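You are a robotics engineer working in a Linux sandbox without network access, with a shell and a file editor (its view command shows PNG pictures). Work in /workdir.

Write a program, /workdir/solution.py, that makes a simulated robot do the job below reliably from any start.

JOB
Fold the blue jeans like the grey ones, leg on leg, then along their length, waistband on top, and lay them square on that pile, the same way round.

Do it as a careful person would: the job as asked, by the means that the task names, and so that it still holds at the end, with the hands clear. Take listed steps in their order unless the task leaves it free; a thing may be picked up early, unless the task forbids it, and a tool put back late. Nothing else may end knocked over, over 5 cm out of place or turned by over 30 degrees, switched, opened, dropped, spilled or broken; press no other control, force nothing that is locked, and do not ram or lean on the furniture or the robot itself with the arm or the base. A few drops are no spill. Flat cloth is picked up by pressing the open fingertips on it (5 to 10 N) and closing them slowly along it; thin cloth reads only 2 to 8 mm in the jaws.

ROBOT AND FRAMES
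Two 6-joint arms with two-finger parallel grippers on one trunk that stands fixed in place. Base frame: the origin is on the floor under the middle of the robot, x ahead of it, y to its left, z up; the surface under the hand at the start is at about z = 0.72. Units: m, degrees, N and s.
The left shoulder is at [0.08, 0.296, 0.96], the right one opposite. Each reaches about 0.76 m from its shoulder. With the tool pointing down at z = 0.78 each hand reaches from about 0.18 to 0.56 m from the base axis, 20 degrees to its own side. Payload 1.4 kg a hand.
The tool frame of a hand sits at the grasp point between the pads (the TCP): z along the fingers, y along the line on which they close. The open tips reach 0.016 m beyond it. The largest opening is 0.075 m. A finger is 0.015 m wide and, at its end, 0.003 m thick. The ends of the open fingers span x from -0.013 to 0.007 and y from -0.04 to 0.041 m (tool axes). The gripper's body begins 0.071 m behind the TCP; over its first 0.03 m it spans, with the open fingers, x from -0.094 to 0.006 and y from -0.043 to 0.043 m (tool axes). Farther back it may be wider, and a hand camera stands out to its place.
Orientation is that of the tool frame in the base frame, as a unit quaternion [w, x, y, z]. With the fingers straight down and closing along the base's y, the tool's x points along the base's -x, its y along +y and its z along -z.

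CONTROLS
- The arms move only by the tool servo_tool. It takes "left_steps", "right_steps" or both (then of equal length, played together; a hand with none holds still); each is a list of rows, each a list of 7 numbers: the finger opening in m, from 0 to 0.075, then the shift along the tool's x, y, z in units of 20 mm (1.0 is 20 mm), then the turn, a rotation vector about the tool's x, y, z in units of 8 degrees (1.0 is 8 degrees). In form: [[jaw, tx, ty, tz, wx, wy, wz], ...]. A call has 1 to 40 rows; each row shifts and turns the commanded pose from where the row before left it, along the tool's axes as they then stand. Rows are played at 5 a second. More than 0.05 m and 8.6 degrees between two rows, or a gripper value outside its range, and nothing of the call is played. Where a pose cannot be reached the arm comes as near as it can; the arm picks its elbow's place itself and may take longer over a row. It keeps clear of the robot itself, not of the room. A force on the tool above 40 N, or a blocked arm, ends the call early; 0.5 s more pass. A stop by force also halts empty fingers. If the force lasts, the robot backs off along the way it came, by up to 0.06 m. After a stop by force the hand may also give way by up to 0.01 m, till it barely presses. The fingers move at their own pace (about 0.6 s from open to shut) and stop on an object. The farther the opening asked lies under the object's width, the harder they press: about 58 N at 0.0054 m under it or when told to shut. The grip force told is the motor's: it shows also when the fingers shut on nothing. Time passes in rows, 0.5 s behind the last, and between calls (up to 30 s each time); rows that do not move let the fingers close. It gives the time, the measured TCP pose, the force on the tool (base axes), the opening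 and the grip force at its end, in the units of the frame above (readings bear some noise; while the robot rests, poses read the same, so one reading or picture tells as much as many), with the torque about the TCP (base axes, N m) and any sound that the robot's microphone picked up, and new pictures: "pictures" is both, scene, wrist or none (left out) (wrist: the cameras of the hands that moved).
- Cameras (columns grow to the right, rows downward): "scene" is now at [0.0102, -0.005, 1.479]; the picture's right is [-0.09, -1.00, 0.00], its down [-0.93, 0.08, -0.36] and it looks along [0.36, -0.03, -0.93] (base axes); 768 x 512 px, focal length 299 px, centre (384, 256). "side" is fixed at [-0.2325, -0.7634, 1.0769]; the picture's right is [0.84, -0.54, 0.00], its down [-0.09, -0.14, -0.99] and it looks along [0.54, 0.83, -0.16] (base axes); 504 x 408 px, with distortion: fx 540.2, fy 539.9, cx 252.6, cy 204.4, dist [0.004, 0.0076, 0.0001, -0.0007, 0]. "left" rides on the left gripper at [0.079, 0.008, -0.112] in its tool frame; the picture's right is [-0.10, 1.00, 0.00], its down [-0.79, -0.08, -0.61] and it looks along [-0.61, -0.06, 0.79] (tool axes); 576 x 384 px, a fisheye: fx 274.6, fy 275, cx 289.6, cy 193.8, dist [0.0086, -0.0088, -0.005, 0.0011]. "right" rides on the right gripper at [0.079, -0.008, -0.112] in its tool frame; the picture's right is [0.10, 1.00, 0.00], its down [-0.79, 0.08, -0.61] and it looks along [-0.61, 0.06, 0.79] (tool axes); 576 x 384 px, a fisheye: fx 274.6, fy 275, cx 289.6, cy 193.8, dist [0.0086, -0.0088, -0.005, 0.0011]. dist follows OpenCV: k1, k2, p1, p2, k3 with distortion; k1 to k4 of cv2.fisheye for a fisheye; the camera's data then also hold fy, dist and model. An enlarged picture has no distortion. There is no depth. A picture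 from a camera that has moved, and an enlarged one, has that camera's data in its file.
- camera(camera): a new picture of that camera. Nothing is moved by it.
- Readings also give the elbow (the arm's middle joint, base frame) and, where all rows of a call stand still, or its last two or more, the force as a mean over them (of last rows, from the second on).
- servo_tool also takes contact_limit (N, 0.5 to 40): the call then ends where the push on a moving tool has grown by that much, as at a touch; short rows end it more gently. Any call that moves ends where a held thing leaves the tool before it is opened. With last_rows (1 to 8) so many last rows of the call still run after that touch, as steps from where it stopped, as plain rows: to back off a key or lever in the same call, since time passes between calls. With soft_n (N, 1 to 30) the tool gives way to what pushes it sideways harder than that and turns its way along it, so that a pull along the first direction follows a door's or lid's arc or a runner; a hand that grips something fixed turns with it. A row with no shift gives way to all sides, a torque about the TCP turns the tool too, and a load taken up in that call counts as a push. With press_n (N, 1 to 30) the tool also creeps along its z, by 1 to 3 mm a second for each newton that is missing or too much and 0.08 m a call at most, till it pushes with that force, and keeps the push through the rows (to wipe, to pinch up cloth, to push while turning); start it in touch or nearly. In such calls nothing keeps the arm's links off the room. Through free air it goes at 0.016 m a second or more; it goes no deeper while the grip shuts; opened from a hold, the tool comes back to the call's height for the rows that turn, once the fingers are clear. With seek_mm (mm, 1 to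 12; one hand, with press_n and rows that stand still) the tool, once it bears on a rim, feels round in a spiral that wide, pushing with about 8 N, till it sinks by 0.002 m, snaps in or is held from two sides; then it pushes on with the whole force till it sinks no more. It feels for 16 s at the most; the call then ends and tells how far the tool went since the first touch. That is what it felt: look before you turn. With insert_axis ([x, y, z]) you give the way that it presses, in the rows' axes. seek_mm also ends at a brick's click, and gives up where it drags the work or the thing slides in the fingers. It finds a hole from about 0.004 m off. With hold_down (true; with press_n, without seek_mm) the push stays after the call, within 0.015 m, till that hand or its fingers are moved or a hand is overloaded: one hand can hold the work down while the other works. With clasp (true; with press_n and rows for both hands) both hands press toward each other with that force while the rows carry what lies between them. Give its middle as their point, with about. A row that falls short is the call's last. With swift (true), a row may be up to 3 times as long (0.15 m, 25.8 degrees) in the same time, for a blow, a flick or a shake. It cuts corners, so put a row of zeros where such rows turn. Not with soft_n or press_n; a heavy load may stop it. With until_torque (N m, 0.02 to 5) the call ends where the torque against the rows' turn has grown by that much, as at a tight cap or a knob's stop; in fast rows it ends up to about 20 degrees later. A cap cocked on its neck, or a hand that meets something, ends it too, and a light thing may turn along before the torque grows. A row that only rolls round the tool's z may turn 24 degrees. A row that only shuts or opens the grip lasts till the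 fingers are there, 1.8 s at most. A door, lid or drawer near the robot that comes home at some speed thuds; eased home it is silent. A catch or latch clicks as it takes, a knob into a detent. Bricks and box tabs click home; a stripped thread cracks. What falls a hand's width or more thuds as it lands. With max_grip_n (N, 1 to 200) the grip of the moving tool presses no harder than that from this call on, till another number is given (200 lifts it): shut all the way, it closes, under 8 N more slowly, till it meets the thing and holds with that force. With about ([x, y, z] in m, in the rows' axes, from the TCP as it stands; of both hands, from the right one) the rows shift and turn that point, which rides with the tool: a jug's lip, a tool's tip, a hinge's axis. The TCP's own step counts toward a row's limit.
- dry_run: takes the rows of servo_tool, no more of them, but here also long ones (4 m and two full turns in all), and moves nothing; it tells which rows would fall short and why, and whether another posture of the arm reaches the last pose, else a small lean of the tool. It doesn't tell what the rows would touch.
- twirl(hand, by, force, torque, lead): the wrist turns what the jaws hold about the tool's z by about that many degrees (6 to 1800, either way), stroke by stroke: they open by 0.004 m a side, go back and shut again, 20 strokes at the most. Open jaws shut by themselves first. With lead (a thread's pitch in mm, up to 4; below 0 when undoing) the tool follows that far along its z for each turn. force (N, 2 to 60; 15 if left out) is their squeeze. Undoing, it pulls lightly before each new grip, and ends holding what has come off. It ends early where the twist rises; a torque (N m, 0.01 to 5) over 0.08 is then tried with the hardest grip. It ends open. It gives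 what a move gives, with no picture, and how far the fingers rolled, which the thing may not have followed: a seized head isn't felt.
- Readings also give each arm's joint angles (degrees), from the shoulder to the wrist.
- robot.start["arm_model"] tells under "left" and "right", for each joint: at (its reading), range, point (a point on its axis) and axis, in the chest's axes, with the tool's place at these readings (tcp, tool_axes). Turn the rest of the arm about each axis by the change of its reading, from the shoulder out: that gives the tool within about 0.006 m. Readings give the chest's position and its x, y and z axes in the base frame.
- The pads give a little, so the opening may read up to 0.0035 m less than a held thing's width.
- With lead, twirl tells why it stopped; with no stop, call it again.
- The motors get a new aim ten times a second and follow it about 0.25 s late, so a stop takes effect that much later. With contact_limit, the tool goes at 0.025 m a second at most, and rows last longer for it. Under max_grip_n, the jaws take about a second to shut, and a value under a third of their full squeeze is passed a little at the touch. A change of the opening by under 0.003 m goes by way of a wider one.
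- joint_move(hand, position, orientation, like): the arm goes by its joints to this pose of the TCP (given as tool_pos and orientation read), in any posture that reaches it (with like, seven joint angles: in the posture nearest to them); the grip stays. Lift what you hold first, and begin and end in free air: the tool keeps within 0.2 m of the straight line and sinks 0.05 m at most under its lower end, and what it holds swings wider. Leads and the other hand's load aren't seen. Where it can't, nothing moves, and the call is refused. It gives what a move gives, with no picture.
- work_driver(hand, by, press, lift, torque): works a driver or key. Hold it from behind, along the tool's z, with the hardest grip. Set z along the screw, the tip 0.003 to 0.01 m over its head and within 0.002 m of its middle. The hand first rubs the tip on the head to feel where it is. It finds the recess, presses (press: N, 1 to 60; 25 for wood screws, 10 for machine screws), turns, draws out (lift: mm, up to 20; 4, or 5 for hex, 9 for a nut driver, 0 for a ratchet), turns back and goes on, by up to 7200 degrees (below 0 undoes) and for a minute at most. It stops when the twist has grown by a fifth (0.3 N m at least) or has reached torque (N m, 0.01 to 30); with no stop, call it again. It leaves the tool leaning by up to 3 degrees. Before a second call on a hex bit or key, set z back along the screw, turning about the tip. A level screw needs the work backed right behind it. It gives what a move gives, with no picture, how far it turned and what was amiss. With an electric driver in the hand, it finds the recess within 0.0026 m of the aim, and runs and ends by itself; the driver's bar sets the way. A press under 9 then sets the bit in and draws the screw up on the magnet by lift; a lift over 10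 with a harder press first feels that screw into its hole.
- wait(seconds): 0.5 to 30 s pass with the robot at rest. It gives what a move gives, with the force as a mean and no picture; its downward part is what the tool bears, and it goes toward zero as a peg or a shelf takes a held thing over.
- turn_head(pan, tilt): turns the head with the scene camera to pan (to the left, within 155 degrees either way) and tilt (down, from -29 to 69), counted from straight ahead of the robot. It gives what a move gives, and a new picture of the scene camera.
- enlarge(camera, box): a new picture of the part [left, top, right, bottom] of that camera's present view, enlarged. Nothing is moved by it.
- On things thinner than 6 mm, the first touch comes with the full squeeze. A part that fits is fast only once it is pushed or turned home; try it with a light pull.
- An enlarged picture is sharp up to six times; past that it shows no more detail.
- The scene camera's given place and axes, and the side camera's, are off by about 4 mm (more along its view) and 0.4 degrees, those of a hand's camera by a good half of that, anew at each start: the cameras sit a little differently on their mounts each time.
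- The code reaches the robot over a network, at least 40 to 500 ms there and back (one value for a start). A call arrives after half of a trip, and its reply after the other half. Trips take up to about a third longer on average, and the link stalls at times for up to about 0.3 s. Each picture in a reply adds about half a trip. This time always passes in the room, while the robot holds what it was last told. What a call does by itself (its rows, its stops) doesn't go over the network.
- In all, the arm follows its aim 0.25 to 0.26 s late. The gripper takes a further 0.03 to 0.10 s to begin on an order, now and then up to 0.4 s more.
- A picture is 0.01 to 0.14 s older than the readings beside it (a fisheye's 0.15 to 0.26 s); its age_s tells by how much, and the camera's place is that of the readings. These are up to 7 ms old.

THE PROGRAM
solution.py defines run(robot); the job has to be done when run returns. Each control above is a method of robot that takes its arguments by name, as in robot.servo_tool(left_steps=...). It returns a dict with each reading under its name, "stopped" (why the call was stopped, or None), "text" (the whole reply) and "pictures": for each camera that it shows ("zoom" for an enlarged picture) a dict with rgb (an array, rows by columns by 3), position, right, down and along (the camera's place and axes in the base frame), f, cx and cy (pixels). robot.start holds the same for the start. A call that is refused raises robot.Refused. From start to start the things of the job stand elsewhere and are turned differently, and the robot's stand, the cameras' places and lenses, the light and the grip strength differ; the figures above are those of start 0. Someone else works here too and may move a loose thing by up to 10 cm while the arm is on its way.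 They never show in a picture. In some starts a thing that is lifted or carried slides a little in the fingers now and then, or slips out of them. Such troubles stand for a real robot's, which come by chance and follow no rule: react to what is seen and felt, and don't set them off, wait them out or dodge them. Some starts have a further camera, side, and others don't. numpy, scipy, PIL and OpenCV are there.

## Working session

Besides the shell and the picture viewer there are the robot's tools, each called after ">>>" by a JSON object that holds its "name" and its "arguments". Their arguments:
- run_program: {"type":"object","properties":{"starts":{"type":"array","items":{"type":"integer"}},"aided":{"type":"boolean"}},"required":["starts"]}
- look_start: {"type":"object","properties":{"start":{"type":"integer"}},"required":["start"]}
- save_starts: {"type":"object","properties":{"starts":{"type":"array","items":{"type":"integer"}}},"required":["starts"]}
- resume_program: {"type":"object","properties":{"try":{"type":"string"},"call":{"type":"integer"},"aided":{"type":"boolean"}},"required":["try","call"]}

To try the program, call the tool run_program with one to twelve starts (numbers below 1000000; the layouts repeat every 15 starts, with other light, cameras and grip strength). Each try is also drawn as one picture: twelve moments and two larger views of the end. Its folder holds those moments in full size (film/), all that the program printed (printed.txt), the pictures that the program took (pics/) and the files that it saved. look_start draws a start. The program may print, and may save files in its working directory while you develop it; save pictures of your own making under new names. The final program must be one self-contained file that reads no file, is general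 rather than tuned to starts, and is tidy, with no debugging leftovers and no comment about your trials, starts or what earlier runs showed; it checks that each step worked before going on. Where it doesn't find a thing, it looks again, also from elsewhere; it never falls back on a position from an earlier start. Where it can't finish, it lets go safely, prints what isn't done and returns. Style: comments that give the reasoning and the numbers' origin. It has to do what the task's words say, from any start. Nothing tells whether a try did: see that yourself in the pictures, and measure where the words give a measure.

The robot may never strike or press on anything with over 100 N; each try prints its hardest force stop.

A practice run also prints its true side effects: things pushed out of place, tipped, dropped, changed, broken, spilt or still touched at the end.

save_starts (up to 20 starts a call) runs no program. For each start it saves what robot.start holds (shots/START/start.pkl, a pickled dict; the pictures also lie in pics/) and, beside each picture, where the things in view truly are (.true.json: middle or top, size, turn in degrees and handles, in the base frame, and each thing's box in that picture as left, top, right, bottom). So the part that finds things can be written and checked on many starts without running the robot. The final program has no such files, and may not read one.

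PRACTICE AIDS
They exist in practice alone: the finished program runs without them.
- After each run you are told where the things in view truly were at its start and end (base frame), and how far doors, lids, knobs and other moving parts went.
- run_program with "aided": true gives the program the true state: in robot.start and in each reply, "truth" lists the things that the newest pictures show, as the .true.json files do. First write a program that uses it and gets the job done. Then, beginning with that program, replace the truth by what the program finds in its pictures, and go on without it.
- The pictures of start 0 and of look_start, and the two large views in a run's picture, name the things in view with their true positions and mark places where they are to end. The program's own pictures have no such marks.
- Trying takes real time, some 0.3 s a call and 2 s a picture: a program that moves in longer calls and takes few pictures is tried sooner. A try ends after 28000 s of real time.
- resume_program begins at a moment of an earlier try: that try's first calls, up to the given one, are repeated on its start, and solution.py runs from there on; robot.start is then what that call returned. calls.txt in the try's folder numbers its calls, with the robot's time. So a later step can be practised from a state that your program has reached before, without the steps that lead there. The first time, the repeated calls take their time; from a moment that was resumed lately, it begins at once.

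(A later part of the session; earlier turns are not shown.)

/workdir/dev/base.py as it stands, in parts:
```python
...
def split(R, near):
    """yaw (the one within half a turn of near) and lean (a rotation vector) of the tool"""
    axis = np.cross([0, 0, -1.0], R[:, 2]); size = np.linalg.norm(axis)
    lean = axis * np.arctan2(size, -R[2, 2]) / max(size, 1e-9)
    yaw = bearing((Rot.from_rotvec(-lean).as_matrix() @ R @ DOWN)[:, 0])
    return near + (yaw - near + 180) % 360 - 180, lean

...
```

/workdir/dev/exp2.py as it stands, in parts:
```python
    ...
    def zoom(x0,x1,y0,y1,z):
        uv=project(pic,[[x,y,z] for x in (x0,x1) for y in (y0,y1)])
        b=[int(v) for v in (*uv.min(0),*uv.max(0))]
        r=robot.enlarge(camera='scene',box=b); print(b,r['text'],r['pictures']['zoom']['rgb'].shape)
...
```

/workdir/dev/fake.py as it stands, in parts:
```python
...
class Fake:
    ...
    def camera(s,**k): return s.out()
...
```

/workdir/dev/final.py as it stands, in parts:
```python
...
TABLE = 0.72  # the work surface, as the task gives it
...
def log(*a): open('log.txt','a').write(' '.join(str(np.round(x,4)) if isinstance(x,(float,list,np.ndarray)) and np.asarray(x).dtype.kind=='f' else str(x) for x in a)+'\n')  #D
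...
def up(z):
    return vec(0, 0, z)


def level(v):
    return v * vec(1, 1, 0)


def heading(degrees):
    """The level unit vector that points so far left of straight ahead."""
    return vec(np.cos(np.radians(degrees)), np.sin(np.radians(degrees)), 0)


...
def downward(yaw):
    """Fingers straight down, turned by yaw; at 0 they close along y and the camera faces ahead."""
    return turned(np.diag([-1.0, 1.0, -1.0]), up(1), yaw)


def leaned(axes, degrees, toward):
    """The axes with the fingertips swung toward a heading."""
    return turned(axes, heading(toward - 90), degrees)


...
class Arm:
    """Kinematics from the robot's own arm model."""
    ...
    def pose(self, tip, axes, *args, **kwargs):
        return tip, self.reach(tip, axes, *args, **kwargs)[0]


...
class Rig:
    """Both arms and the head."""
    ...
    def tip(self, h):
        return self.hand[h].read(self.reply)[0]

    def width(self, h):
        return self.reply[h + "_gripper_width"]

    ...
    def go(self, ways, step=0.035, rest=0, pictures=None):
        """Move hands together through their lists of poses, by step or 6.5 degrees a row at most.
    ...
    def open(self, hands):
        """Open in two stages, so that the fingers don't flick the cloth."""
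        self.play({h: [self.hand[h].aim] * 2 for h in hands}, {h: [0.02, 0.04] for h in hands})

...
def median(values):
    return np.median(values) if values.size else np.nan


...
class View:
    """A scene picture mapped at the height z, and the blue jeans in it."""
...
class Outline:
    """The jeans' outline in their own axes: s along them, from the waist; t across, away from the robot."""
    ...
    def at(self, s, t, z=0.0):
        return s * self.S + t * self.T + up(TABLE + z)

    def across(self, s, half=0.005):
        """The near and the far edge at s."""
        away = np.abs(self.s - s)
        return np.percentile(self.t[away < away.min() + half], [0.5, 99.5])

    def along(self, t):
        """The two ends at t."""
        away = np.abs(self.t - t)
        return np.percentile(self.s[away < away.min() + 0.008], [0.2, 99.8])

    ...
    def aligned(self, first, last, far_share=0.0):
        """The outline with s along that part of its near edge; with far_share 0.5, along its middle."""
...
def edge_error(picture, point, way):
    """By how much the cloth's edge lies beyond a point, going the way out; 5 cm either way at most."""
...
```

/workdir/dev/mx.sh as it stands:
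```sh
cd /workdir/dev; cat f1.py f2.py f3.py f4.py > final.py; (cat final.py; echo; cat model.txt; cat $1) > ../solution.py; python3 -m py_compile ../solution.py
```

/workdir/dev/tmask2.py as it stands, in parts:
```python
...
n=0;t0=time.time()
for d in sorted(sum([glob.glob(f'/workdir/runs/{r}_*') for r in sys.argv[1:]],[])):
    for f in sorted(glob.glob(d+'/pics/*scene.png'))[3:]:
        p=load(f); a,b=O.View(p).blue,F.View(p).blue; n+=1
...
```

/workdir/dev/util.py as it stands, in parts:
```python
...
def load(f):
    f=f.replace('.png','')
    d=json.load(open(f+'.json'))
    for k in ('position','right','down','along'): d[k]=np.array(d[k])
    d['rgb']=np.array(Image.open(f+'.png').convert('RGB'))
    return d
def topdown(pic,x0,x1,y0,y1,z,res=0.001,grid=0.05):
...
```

```bash
cd /workdir/runs; awk '/^bundle/{f=1} f' 060_start388/log.txt; ls 060_start388/pics/*.png | xargs -n1 basename | tail -14 | tr '\n' ' '; tail -22 060_start388/calls.txt; for d in 060*; do echo "$d $(awk '/^bundle/{f=1} f' $d/log.txt | awk '/near far/{print "flip", $6; exit} /settle/{sub(/.*F /,""); printf "%s ", $0} /high/{printf "h%s tq%s ", $2,$4} / w /{printf "w%s | ", $3}')"; done
```

```text
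bundle 0.2989 0.0491 0.1893 -91.2118
  band [0.196  0.1707 0.1992]
pile [ 0.3716 -0.4959  0.    ] 9.4623 0.2679 [-0.2755 -0.0973]
  settle r [-0.03] F [ 0.1 -0.2 11.6] trim 0.0
     high 0.0009 tq 0.07
  settle r [-0.0065] F [-1.6 -1.1 12.1] trim 0.3
     high -0.0022 tq -0.07
  settle r [-0.0015] F [-0.8 -0.4 12.2] trim 2.4
     high -0.0011 tq 0.33
  w ['right'] [0.0127] t 153.6
  near far 0.2168 0.3873 flip 180 hang 0.229 aside -0.008
  bared 0.0
  behind -0.64
  misfit [0.0601 0.2502 0.    ] 47.1177 t 174.2
  behind -0.72
final [0.0586 0.2577 0.    ] 49.5274
GAVE UP they lie 264 mm and 50 degrees off the pile
061_right.png 070_scene.png 072_scene.png 073_left.png 078_scene.png 079_zoom.png 080_scene.png 084_right.png 086_right.png 088_right.png 094_scene.png 095_scene.png 096_scene.png 099_scene.png 58 122.0 s servo_tool
59 124.8 s servo_tool
60 130.2 s servo_tool
61 130.3 s camera
62 130.5 s enlarge
63 130.7 s camera
64 133.1 s servo_tool
65 139.7 s servo_tool
66 141.8 s servo_tool
67 143.2 s servo_tool
68 145.2 s servo_tool
69 146.5 s servo_tool
70 148.5 s servo_tool
71 152.2 s servo_tool
72 153.6 s servo_tool
73 157.2 s servo_tool
74 166.0 s servo_tool
75 168.3 s servo_tool
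76 174.2 s servo_tool
77 176.8 s servo_tool
78 181.2 s servo_tool
79 181.3 s camera
060_start382 [0.4 0.7 9. ] trim 0.0 h-0.0025 tq0.22 [ 0.2 -0.6  8.5] trim 0.0 h-0.0023 tq0.19 w[0.0137] | flip 0
060_start383 [-4.  -3.   6.6] trim 0.0 h-0.0027 tq0.14 [-1.1  0.6  6.6] trim 0.0 h-0.0027 tq0.24 w[0.0134] | flip 0
060_start384 [ 0.1 -1.6 11.2] trim 0.0 h-0.0009 tq-0.05 [-0.8  0.1 11.7] trim 1.8 h0.0006 tq0.35 w[0.0159] | flip 180
060_start385 [ 1.3 -1.   8.8] trim 0.0 h-0.0034 tq0.23 w[0.0139] | flip 0
060_start388 [ 0.1 -0.2 11.6] trim 0.0 h0.0009 tq0.07 [-1.6 -1.1 12.1] trim 0.3 h-0.0022 tq-0.07 [-0.8 -0.4 12.2] trim 2.4 h-0.0011 tq0.33 w[0.0127] | flip 180
060_start389 [-1.  -0.8  8.1] trim 0.0 h-0.0046 tq0.23 w[0.015] | flip 180
060_start390 [-0.4 -1.4 11.8] trim 0.0 h-0.0040 tq0.05 [-0.4 -0.8 13. ] trim 0.6 h-0.0034 tq0.29 w[0.016] | flip 180
060_start391 [ 1.  -1.1  8.4] trim 0.0 h-0.0030 tq0.04 [ 0.1 -0.2  8.5] trim 0.7 h-0.0028 tq0.31 w[0.0141] | flip 180
060_start392 [ 0.2 -1.4 10.5] trim 0.0 h-0.0005 tq0.17 [ 0.  -0.8  9.6] trim 0.0 h-0.0006 tq0.22 w[0.0127] | flip 180
060_start396 [ 0.  -1.7  8.5] trim 0.0 h0.0008 tq-0.10 [-0.8 -0.4 10.7] trim 2.4 h0.0005 tq0.25 [1.2 1.2 9.4] trim 2.4 h-0.0020 tq0.36 w[0.0126] | flip 180
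060_start405 [-0.4 -0.1  8.1] trim 0.0 h-0.0039 tq0.17 [0.  1.2 9.9] trim 0.0 h-0.0036 tq0.37 w[0.0128] | flip 180
060_start406 [-0.6 -1.3  9.6] trim 0.0 h-0.0028 tq0.15 [-0.9 -1.4  9.9] trim 0.0 h-0.0039 tq0.23 [1.1 0.5 9.9] trim 0.0 h-0.0036 tq0.34 w[0.0126] | flip 180
```

View /workdir/runs/060_start388/film.png

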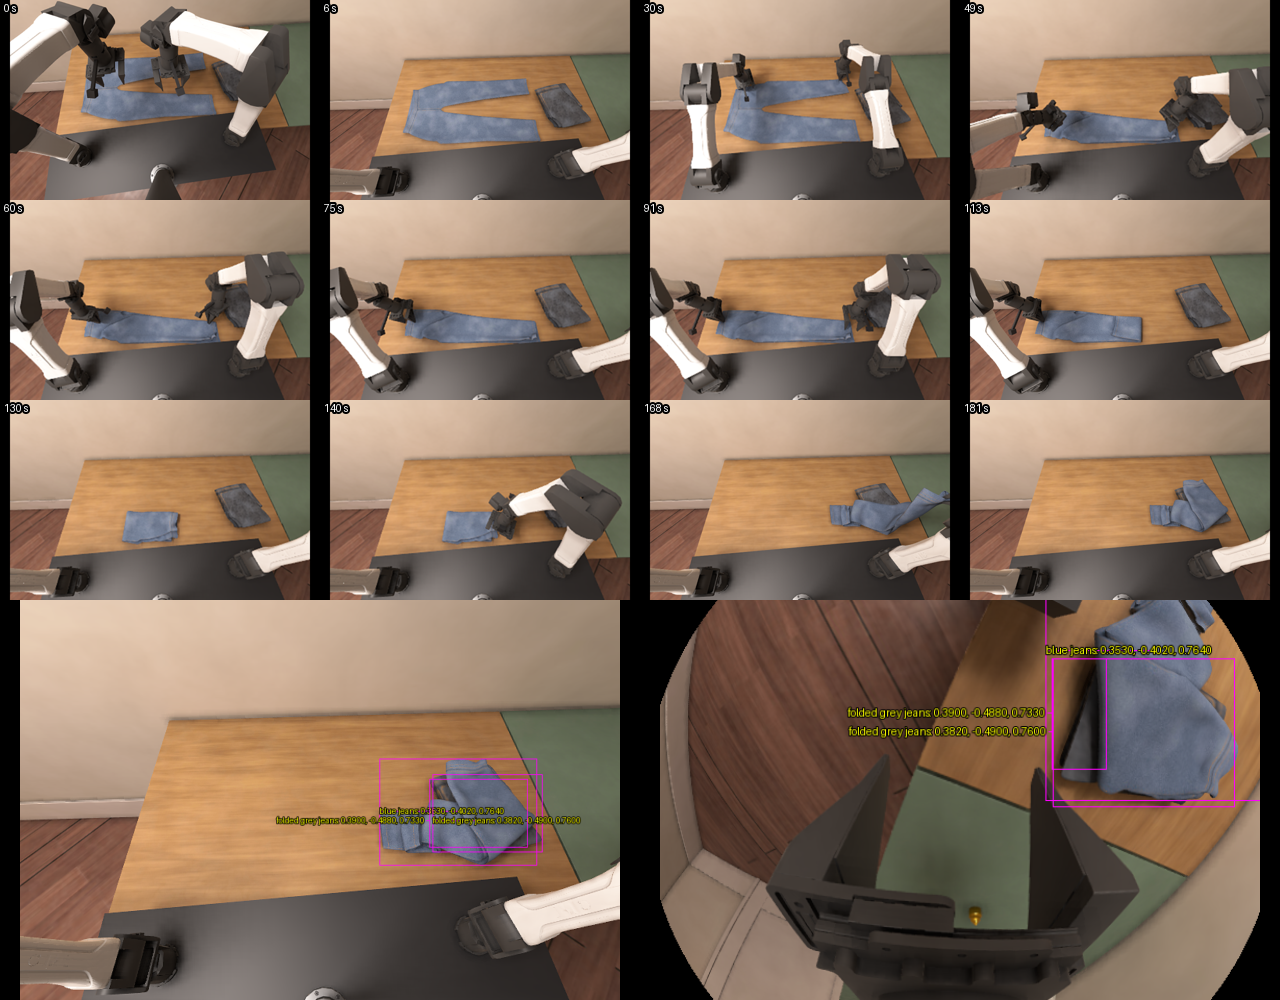

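```bash
cd /workdir/runs; grep -B8 '^bundle' 060_start388/log.txt; for d in 046* 052* 060*; do echo "$d $(grep -h 'gap' $d/log.txt | awk '{printf "gap %s ", $2}') $(grep '^bundle' $d/log.txt) $(awk '/^bundle/{f=1} f' $d/log.txt | awk '/near far/{exit} /settle/{printf "%s ", $3} / w /{printf "w%s | ", $3}')"; done; python3 - <<'E'
from PIL import Image
import numpy as np
d='060_start388/pics/'
L=lambda f:np.array(Image.open(d+f+'.png').convert('RGB').resize((576,384)))
rows=[['073_left','079_zoom','094_scene'],['084_right','086_right','088_right']]
Image.fromarray(np.vstack([np.hstack([L(f) for f in r]) for r in rows])).save('/workdir/pics/m.png')
E
```

```text
  settle r [-0.0055] F [ 1.2 -0.2  2.9] trim 0.0
     high -0.0058 tq -0.01
  settle r [-0.0015] F [ 0.5 -1.2  2.5] trim 1.3
     high -0.0064 tq -0.00
  w ['right'] [0.0037] t 99.2
  extra 0.019 head -94.4
  pull 0.050 [[22.25, 0.0], [17.8, 0.02], [15.0, 0.05]]
  gap -0.0205 w 0.0051 short of goal 0.004 [ 0.3177 -0.0438  0.745 ] [ 0.3171 -0.0396  0.7549]
bundle 0.2989 0.0491 0.1893 -91.2118
046_start334 gap 0.0110  bundle 0.2658 0.0484 0.1917 -91.9358 [-0.009] [-0.005] w[0.0141] | 
046_start335 gap 0.0495 gap 0.0180  bundle 0.2617 0.0493 0.1977 -93.1725 [-0.006] [0.] w[0.0155] | 
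046_start336 gap 0.0055  bundle 0.2746 0.0506 0.1962 -92.0204 [-0.0145] [-0.003] w[0.0139] | 
046_start337 gap -0.0110  bundle 0.271 0.046 0.19 -91.6458 [-0.012] [-0.0015] w[0.0135] | 
046_start338 gap 0.0220  bundle 0.2658 0.0489 0.196 -94.9796 [0.007] [0.] w[0.0148] | 
046_start339 gap -0.0110  bundle 0.2711 0.0463 0.1907 -93.0816 [-0.0195] [-0.0025] w[0.0152] | 
046_start340 gap 0.0300 gap -0.0035  bundle 0.2652 0.0465 0.1819 -92.8836 [-0.008] [-0.004] w[0.0146] | 
046_start341 gap 0.0025  bundle 0.2671 0.05 0.1924 -91.5424 [-0.0045] w[0.0164] | 
046_start342 gap 0.0040  bundle 0.2704 0.048 0.1861 -93.0749 [-0.012] [-0.0025] w[0.0175] | 
046_start343 gap -0.0025  bundle 0.2842 0.0549 0.2068 -89.6029 [-0.023] [-0.0065] [0.001] w[0.0164] | 
046_start344 gap 0.0050  bundle 0.2757 0.0508 0.1941 -90.5922 [0.012] [0.0015] w[0.0142] | 
046_start346 gap -0.0010  bundle 0.2821 0.0509 0.1901 -89.9245 [-0.0215] [-0.0015] w[0.0129] | 
052_start358 gap -0.0155  bundle 0.2779 0.0484 0.1826 -93.0122 [-0.0205] [-0.0055] [-0.0015] w[0.0126] | 
052_start359 gap -0.0010  bundle 0.2755 0.0487 0.1912 -93.4392 [0.002] w[0.0128] | 
052_start360 gap 0.0195  bundle 0.2691 0.0495 0.1954 -93.8523 [-0.0155] [-0.0015] w[0.017] | 
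052_start361 gap -0.0030  bundle 0.2759 0.0553 0.2213 -93.4453 [-0.0145] [-0.001] w[0.0119] | [-0.033] [-0.004] w[0.0112] | [-0.012] [-0.0005] w[0.0121] | 
052_start362 gap 0.0180  bundle 0.2736 0.0508 0.2007 -93.1721 [-0.016] [-0.0015] w[0.0142] | 
052_start363 gap 0.0285 gap 0.0060  bundle 0.2718 0.0514 0.203 -92.5312 [-0.021] [-0.004] w[0.0146] | 
052_start364 gap -0.0285  bundle 0.2701 0.0525 0.2113 -94.3373 [-0.009] [-0.002] w[0.0124] | 
052_start365 gap 0.0495 gap 0.0080  bundle 0.2685 0.0513 0.2124 -93.9857 [-0.0155] [-0.0005] w[0.0116] | [-0.0295] [-0.005] w[0.0124] | 
052_start366 gap 0.0150  bundle 0.278 0.0506 0.1952 -95.3017 [-0.013] [-0.0025] w[0.0138] | 
052_start367 gap -0.0110  bundle 0.2724 0.0483 0.1902 -92.3843 [-0.0255] [-0.0005] w[0.014] | 
052_start368 gap 0.0320 gap 0.0095  bundle 0.2608 0.0448 0.1895 -99.5131 [0.0495] [0.0165] [0.006] [0.001] w[0.0119] | [-0.013] [-0.0035] w[0.0151] | 
052_start369 gap 0.0045  bundle 0.2732 0.049 0.1888 -95.2652 [-0.015] [-0.0025] w[0.0131] | 
060_start382 gap -0.0025  bundle 0.2659 0.0474 0.1894 -93.0727 [-0.009] [-0.004] w[0.0137] | 
060_start383 gap 0.0235  bundle 0.2716 0.0467 0.1923 -93.5082 [0.005] [0.0015] w[0.0134] | 
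060_start384 gap 0.0020  bundle 0.2753 0.0484 0.1918 -93.3425 [-0.02] [-0.0025] w[0.0159] | 
060_start385 gap 0.0165  bundle 0.2648 0.0497 0.2026 -93.7658 [-0.0045] w[0.0139] | 
060_start388 gap -0.0205  bundle 0.2989 0.0491 0.1893 -91.2118 [-0.03] [-0.0065] [-0.0015] w[0.0127] | 
060_start389 gap 0.0020  bundle 0.2664 0.0501 0.198 -90.6563 [0.0025] w[0.015] | 
060_start390 gap 0.0185  bundle 0.2636 0.0478 0.1917 -93.362 [-0.015] [-0.002] w[0.016] | 
060_start391 gap -0.0010  bundle 0.2824 0.053 0.1994 -92.1052 [-0.0255] [-0.004] w[0.0141] | 
060_start392 gap 0.0180  bundle 0.2703 0.0503 0.199 -93.732 [-0.006] [-0.0015] w[0.0127] | 
060_start396 gap -0.0265  bundle 0.2693 0.0505 0.2054 -93.6121 [-0.0425] [-0.016] [-0.004] w[0.0126] | 
060_start405 gap 0.0135  bundle 0.2682 0.0491 0.2004 -95.319 [-0.017] [-0.001] w[0.0128] | 
060_start406 gap 0.0010  bundle 0.2808 0.0515 0.2003 -93.2112 [-0.0315] [-0.007] [0.003] w[0.0126] | 
```

View /workdir/pics/m.png

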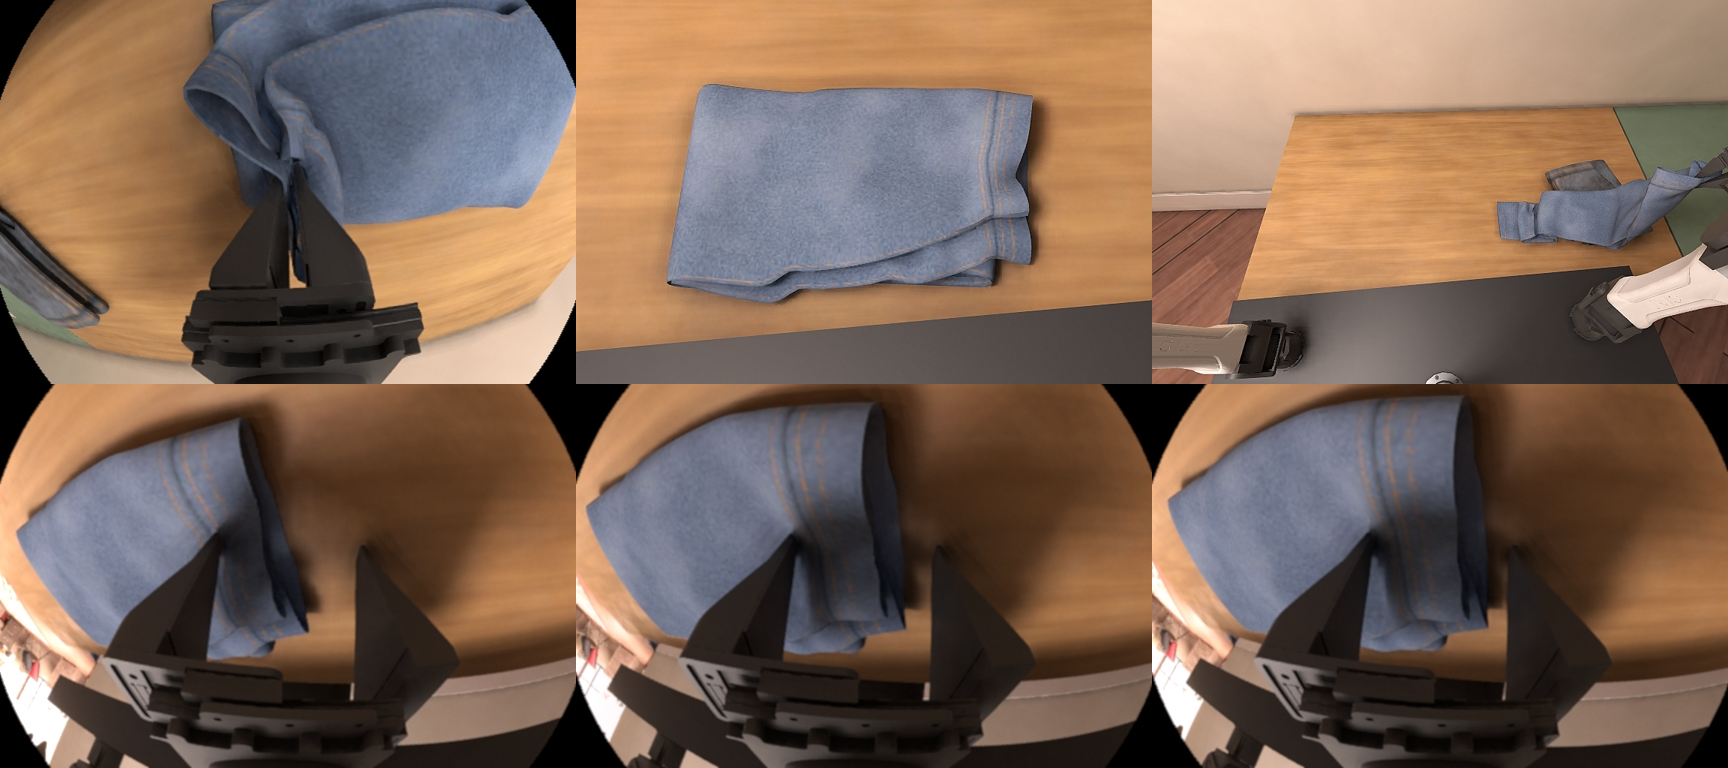

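```bash
cd /workdir/dev; cat bun2.py; cat util.py | head -50; ls ../runs | cut -c1-3 | sort -u | tr '\n' ' '; ls ../runs/047_start345/pics | head -3
```

```text
# bun2.py run : the first zoom after the waist fold (bundle on the table)
from util import *
import sys,re
ims=[]; res=0.0011
for d in sorted(glob.glob(f'/workdir/runs/{sys.argv[1]}_*'),key=lambda d:int(re.findall(r'start(\d+)',d)[0])):
    k=int(re.findall(r'start(\d+)',d)[0]); n=int(sorted(glob.glob(d+'/pics/*_left.png'))[-1].split('/')[-1][:3])
    p=load([f for f in sorted(glob.glob(d+'/pics/*zoom.png')) if int(f.split('/')[-1][:3])>n][0]); z=0.745
    b=blueness(p['rgb']); w=np.median(b[b<-0.45]); v,u=np.nonzero(cv2.erode((b>w+0.87).astype(np.uint8),np.ones((7,7))))
    r=p['along']+np.outer((u-p['cx'])/p['f'],p['right'])+np.outer((v-p['cy'])/p['f'],p['down'])
    q=p['position']+r*((z-p['position'][2])/r[:,2:]); c=np.percentile(q,[0.5,99.5],axis=0).mean(0)
    a=topdown(p,c[0]-0.15,c[0]+0.15,c[1]-0.19,c[1]+0.19,z,res,grid=0)[:270,:344]
    a=np.clip(a*(125/np.median(a[a>0])),0,255).astype(np.uint8)
    cv2.putText(a,str(k),(4,22),0,0.7,(255,255,255),2); ims.append(np.pad(a,((0,2),(0,2),(0,0))))
while len(ims)%4: ims.append(ims[0]*0)
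Image.fromarray(np.vstack([np.hstack(ims[i:i+4]) for i in range(0,len(ims),4)])).save('/workdir/pics/m.png')
from base import *
import json,glob
from PIL import Image
np.set_printoptions(precision=4,suppress=True,linewidth=200)
def load(f):
    f=f.replace('.png','')
    d=json.load(open(f+'.json'))
    for k in ('position','right','down','along'): d[k]=np.array(d[k])
    d['rgb']=np.array(Image.open(f+'.png').convert('RGB'))
    return d
def topdown(pic,x0,x1,y0,y1,z,res=0.001,grid=0.05):
    X,Y=np.meshgrid(np.arange(x1,x0,-res),np.arange(y1,y0,-res),indexing='ij')
    uv=project(pic,np.stack([X,Y,np.full_like(X,z)],-1)).astype(np.float32)-0.5
    im=cv2.remap(pic['rgb'],uv[...,0],uv[...,1],cv2.INTER_CUBIC)
    if grid:
        for x in np.arange(np.ceil(x0/grid)*grid,x1,grid):
            for y in np.arange(np.ceil(y0/grid)*grid,y1,grid):
                cv2.circle(im,(int(round((y1-y)/res)),int(round((x1-x)/res))),1,(255,255,0),-1)
        for x in np.arange(np.ceil(x0/0.1)*0.1,x1,0.1): cv2.putText(im,'%.1f'%x,(0,int((x1-x)/res)+4),0,0.4,(255,255,0))
        for y in np.arange(np.ceil(y0/0.1)*0.1,y1,0.1): cv2.putText(im,'%.1f'%y,(int((y1-y)/res)-12,12),0,0.4,(255,255,0))
    return im
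002 003 004 005 006 007 008 009 011 012 013 014 015 016 017 018 019 020 021 022 023 024 025 026 027 028 029 030 031 032 033 034 035 036 037 038 039 040 041 042 043 044 045 046 047 048 049 050 051 052 053 054 057 058 059 060 000_left.json
000_left.png
000_right.json
```

```bash
cd /workdir/dev; cat > over.py <<'E'
# over.py runs... : the left wrist picture before the waist's release, and the bundle, sorted by the gap
from util import *
import sys,re,final
items=[]; res=0.0014
for r in sys.argv[2:]:
  for d in glob.glob(f'/workdir/runs/{r}_*'):
    k=int(re.findall(r'start(\d+)',d)[0]); f=sorted(glob.glob(d+'/pics/*_left.png'))[-1]; n=int(f.split('/')[-1][:3]); w=load(f)
    C=np.array([[-0.10,1,0],[-0.79,-0.08,-0.61],[-0.61,-0.06,0.79]]); W=np.array([w['right'],w['down'],w['along']])
    A=W.T@C; tip=w['position']+A@(np.array([0,0,0.016])-[0.079,0.008,-0.112])
    p=load([f for f in sorted(glob.glob(d+'/pics/*zoom.png')) if int(f.split('/')[-1][:3])>n][0]); z=0.745
    sc=sorted(glob.glob(d+'/pics/*scene.png'))
    s=load([f for f in sc if int(f.split('/')[-1][:3])>n][0]); s0=load([f for f in sc if int(f.split('/')[-1][:3])<n][-1])
    b=final.Outline(final.View(s).blue,-93).aligned(0.15,0.85); l=final.Outline(final.View(s0).blue,b.head)
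    gap=final.edge_error(w,final.level(tip+b.S*0.055)+final.up(0.73),b.S)
    t=b.across(b.end-0.05).mean()
    c=b.at((b.start+b.end)/2,t)
    a=topdown(p,c[0]-0.14,c[0]+0.12,c[1]-0.17,c[1]+0.17,z,res,grid=0)[:184,:240]
    a=np.clip(a*(125/np.median(a[a>0])),0,255).astype(np.uint8)
    moved=b.along(t)[1]-l.along(t)[1]
    cv2.putText(a,'%d g%d m%d'%(k,gap*1000,moved*1000),(4,14),0,0.5,(255,255,255),1)
    items.append((gap,k,np.pad(a,((0,2),(0,2),(0,0))),b.length,moved,tip[2],b.along(t)[1]-tip@b.S))
items.sort(key=lambda i:i[0])
for i in items: print('%d gap %.3f length %.3f moved %.3f z %.3f out %.3f'%(i[1],i[0],*i[3:]))
ims=[i[2] for i in items]; n=int(sys.argv[1])
while len(ims)%n: ims.append(ims[0]*0)
Image.fromarray(np.vstack([np.hstack(ims[i:i+n]) for i in range(0,len(ims),n)])).save('/workdir/pics/m.png')
E
python3 over.py 7 047 052 054 060
```

```text
364 gap -0.030 length 0.270 moved 0.001 z 0.753 out 0.052
396 gap -0.027 length 0.269 moved 0.012 z 0.751 out 0.069
388 gap -0.021 length 0.299 moved 0.026 z 0.757 out 0.082
378 gap -0.020 length 0.280 moved 0.008 z 0.753 out 0.063
373 gap -0.018 length 0.283 moved 0.014 z 0.755 out 0.064
358 gap -0.016 length 0.278 moved 0.004 z 0.755 out 0.054
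352 gap -0.012 length 0.279 moved 0.008 z 0.756 out 0.059
367 gap -0.011 length 0.272 moved 0.016 z 0.755 out 0.073
349 gap -0.005 length 0.270 moved 0.002 z 0.751 out 0.052
361 gap -0.004 length 0.276 moved 0.002 z 0.751 out 0.054
372 gap -0.003 length 0.272 moved 0.003 z 0.755 out 0.054
354 gap -0.002 length 0.279 moved 0.006 z 0.752 out 0.059
350 gap -0.002 length 0.263 moved 0.004 z 0.762 out 0.014
382 gap -0.002 length 0.266 moved 0.011 z 0.755 out 0.067
359 gap -0.000 length 0.275 moved 0.000 z 0.751 out 0.056
391 gap 0.000 length 0.282 moved 0.014 z 0.753 out 0.076
376 gap 0.001 length 0.280 moved 0.009 z 0.753 out 0.069
379 gap 0.002 length 0.268 moved 0.002 z 0.751 out 0.054
406 gap 0.002 length 0.281 moved 0.007 z 0.751 out 0.068
384 gap 0.002 length 0.275 moved 0.002 z 0.751 out 0.058
389 gap 0.003 length 0.266 moved 0.002 z 0.753 out 0.054
369 gap 0.004 length 0.273 moved 0.003 z 0.752 out 0.057
374 gap 0.004 length 0.274 moved 0.001 z 0.752 out 0.054
377 gap 0.004 length 0.270 moved 0.003 z 0.756 out 0.041
363 gap 0.006 length 0.272 moved 0.010 z 0.754 out 0.048
371 gap 0.006 length 0.270 moved 0.006 z 0.752 out 0.065
351 gap 0.006 length 0.276 moved 0.002 z 0.753 out 0.056
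357 gap 0.008 length 0.268 moved 0.002 z 0.758 out 0.061
355 gap 0.008 length 0.266 moved 0.004 z 0.753 out 0.039
356 gap 0.009 length 0.267 moved 0.002 z 0.753 out 0.060
381 gap 0.009 length 0.274 moved 0.002 z 0.755 out 0.058
368 gap 0.009 length 0.281 moved 0.023 z 0.756 out 0.061
365 gap 0.010 length 0.269 moved 0.018 z 0.755 out 0.041
347 gap 0.012 length 0.272 moved 0.002 z 0.755 out 0.052
380 gap 0.013 length 0.263 moved 0.004 z 0.753 out 0.034
405 gap 0.013 length 0.268 moved 0.002 z 0.752 out 0.056
366 gap 0.015 length 0.278 moved 0.002 z 0.756 out 0.057
353 gap 0.015 length 0.266 moved 0.004 z 0.755 out 0.056
385 gap 0.016 length 0.265 moved 0.001 z 0.755 out 0.050
345 gap 0.017 length 0.275 moved 0.002 z 0.752 out 0.060
392 gap 0.018 length 0.270 moved 0.002 z 0.752 out 0.055
390 gap 0.018 length 0.264 moved 0.002 z 0.753 out 0.064
362 gap 0.019 length 0.272 moved 0.001 z 0.753 out 0.058
370 gap 0.019 length 0.277 moved 0.002 z 0.752 out 0.057
360 gap 0.020 length 0.269 moved 0.002 z 0.751 out 0.059
375 gap 0.022 length 0.266 moved 0.003 z 0.748 out 0.067
348 gap 0.022 length 0.276 moved 0.000 z 0.755 out 0.053
383 gap 0.023 length 0.272 moved 0.002 z 0.756 out 0.056
```

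View /workdir/pics/m.png

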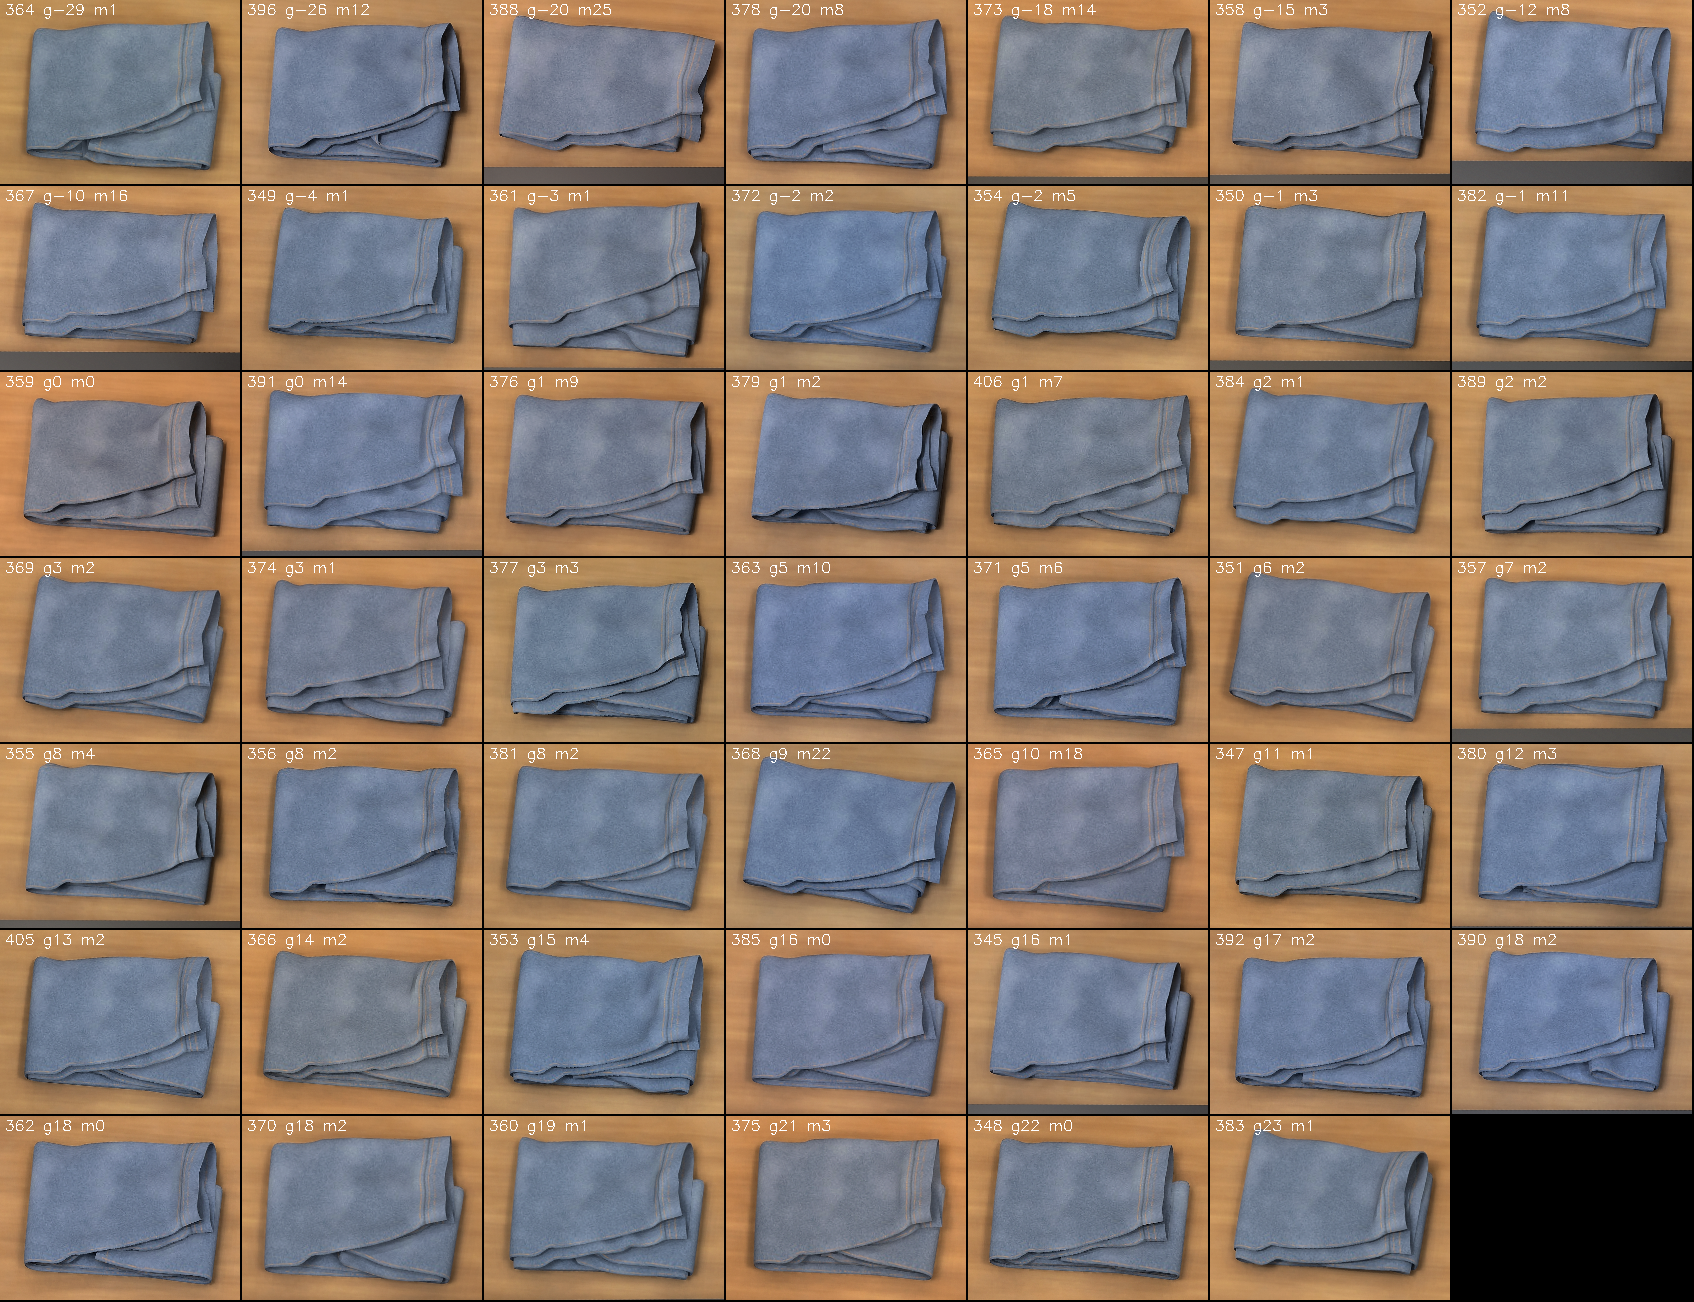

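```bash
cd /workdir/dev; cat > x4.py <<'E'

def run(robot):
    robot.start['arm_model']=MODEL
    rig=Rig(robot); rig.parked={'left'}
    h='right'; rig.hand[h].jaw=0; arm=rig.arm[h]
    tip,axes=rig.hand[h].aim
    held=level(tip)+up(TABLE+0.003); head=-91.2; S=heading(head); hang=0.229; flip=180
    def holding(tip, yaw, lean, toward=None):
        return arm.pose(tip, leaned(downward(yaw + flip), lean, yaw + 90), toward, elbow=Arm.ELBOW + 1)
    toward = head + 180 if flip else None
    way = [holding(held - S * back * hang + up(z), head + 90, 15, toward)
           for back, z in ((0.05, 0.04), (0.2, 0.55 * hang), (0.25, hang), (0.1, hang + 0.05))]
    for p in way:
        rig.go({h:[p]},step=0.022,rest=1,pictures='both'); log(rig.width(h),rig.reply['right_force'])
    rig.go({h:way[-2::-1]},step=0.022,rest=1,pictures='both')
E
bash mx.sh x4.py
```

```text
(no output)
```

>>> {"name": "resume_program", "arguments": {"try": "060_start388", "call": 72}}

```text
start 388: the program ran to its end; ended at 164 s after 5 calls; force stops 0; side effects: jeans blue is still touched; picture: runs/061_start388/film.png
truly, at the start (base frame, m): blue jeans middle [0.417, 0.023, 0.724]
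truly, at the end (base frame, m): blue jeans middle [0.287, -0.024, 0.744]
```

>>> {"name": "resume_program", "arguments": {"try": "054_start376", "call": 66}}

```text
start 376: the program ran to its end; ended at 150 s after 5 calls; force stops 1, the hardest at 40 N; side effects: jeans blue is still touched; picture: runs/062_start376/film.png
truly, at the start (base frame, m): blue jeans middle [0.417, 0.023, 0.724]; folded grey jeans middle [0.349, -0.503, 0.76], turned -76.0 degrees
truly, at the end (base frame, m): blue jeans middle [0.305, 0.017, 0.741]
```

```bash
cd /workdir/runs; cat 061*/log.txt 062*/log.txt; python3 - <<'E'
from PIL import Image
import numpy as np,glob
rows=[]
for r in ('061','062'):
  for c in ('scene','right'):
    fs=sorted(glob.glob(f'{r}*/pics/*_{c}.png'))[-5:]
    rows.append(np.hstack([np.array((Image.open(f).crop((200,130,620,410)) if c=='scene' else Image.open(f)).convert('RGB').resize((360,240))) for f in fs]))
Image.fromarray(np.vstack(rows)).save('/workdir/pics/m.png')
E
```

```text
0.0121 [-2.  -4.1  0.5]
0.012 [ 0.2  0.  -5.8]
0.012 [ 1.2 -0.9 -5.8]
0.0121 [-0.5  0.5 -6.2]
0.0124 [-1.6 -3.5 -1.3]
0.0124 [ 0.3 -0.9 -4.6]
0.0124 [ 0.4 -2.  -6.1]
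0.0124 [-1.7 -0.8 -6.4]
```

View /workdir/pics/m.png

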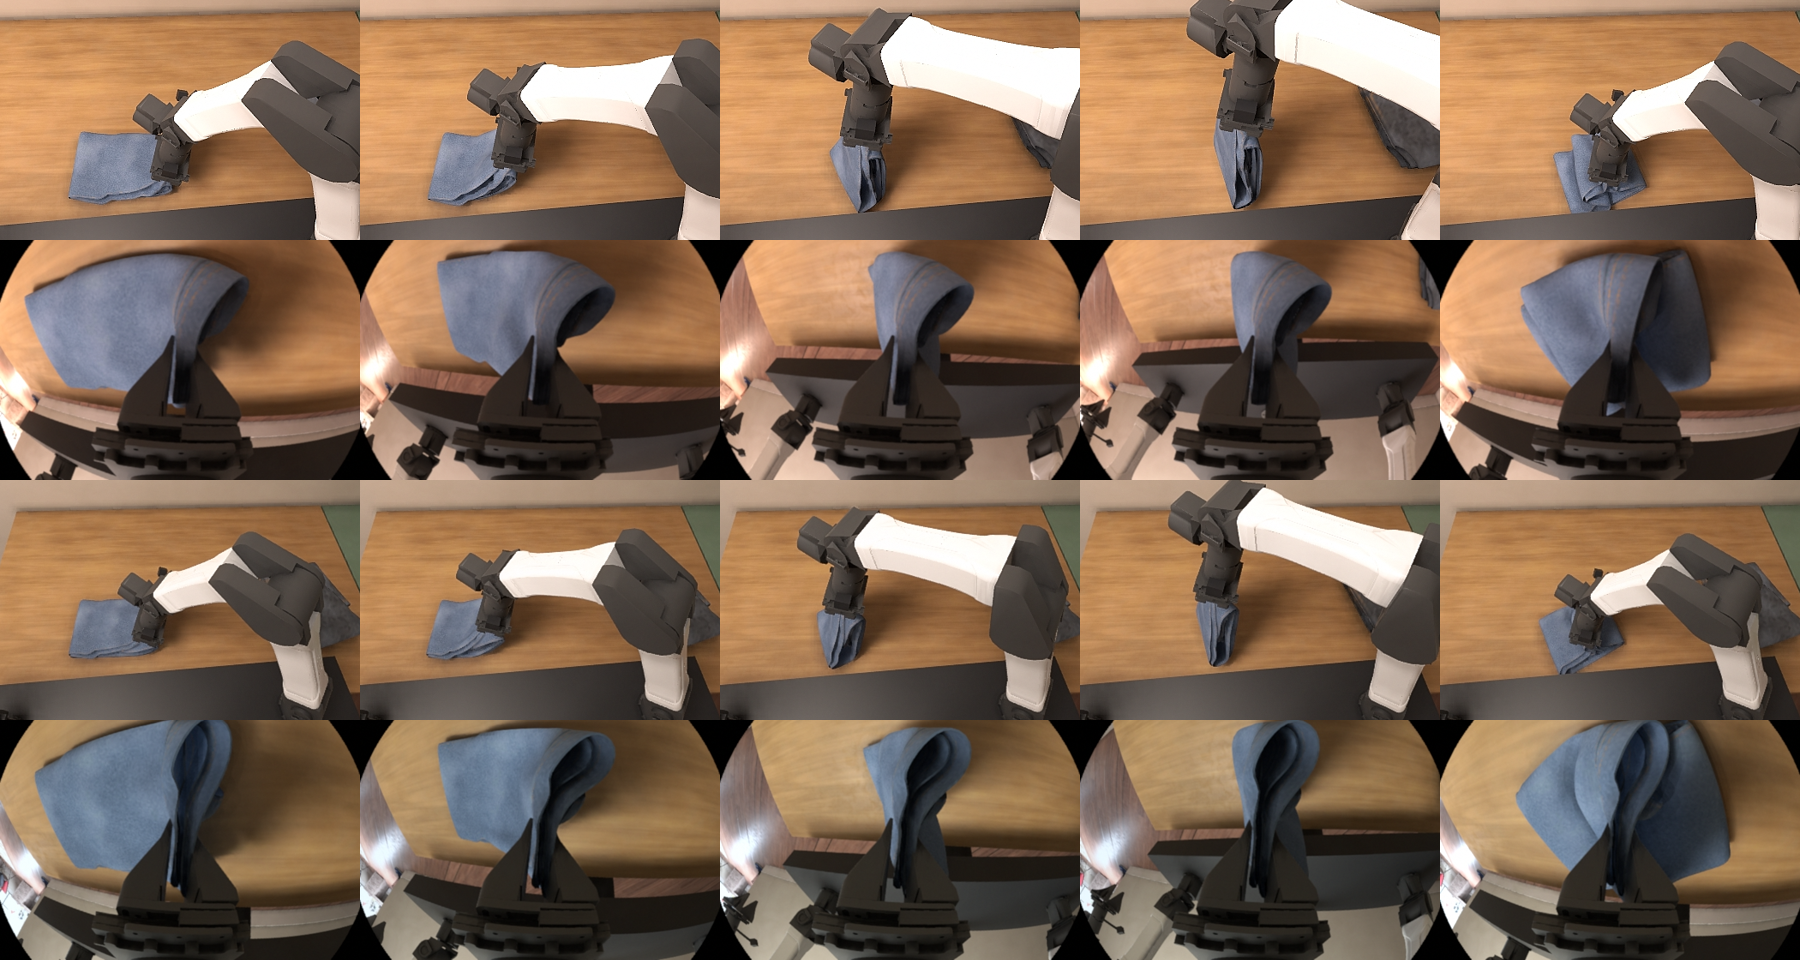

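```bash
cd /workdir/dev; cat > x4.py <<'E'

def run(robot):
    print([(k,robot.start[k]) for k in ('time','right_tool_pos','right_gripper_width','right_grip_force','stopped')])
    robot.camera(camera='scene'); robot.camera(camera='right')
E
bash mx.sh x4.py
```

```text
(no output)
```

>>> {"name": "resume_program", "arguments": {"try": "060_start388", "call": 73}}

```text
start 388: the program ran to its end; ended at 158 s after 2 calls; force stops 0; side effects: jeans blue is still touched; picture: runs/063_start388/film.png
truly, at the start (base frame, m): blue jeans middle [0.417, 0.023, 0.724]
truly, at the end (base frame, m): blue jeans middle [0.278, -0.03, 0.887]
[('time', 157.2), ('right_tool_pos', [0.292, -0.0196, 1.0122]), ('right_gripper_width', 0.0122), ('right_grip_force', 44.0), ('stopped', None)]
```

>>> {"name": "resume_program", "arguments": {"try": "060_start388", "call": 74}}

```text
start 388: the program ran to its end; ended at 166 s after 2 calls; force stops 0; side effects: jeans blue is still touched; picture: runs/064_start388/film.png
truly, at the start (base frame, m): blue jeans middle [0.417, 0.023, 0.724]
truly, at the end (base frame, m): blue jeans middle [0.312, -0.403, 0.828]; folded grey jeans middle [0.382, -0.49, 0.76], turned -81.0 degrees; folded grey jeans middle [0.39, -0.488, 0.733], turned -83.0 degrees
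[('time', 166.0), ('right_tool_pos', [0.2488, -0.5019, 1.0604]), ('right_gripper_width', 0.008), ('right_grip_force', 43.4), ('stopped', None)]
```

```bash
cd /workdir/runs; python3 - <<'E'
from PIL import Image
import numpy as np,glob
rows=[]
for r in ('063','064'):
    fs=[sorted(glob.glob(f'{r}*/pics/*_{c}.png'))[-1] for c in ('scene','right')]
    rows.append(np.hstack([np.array(Image.open(f).convert('RGB').resize((576,384))) for f in fs]))
Image.fromarray(np.vstack(rows)).save('/workdir/pics/m.png')
E
```

```text
(no output)
```

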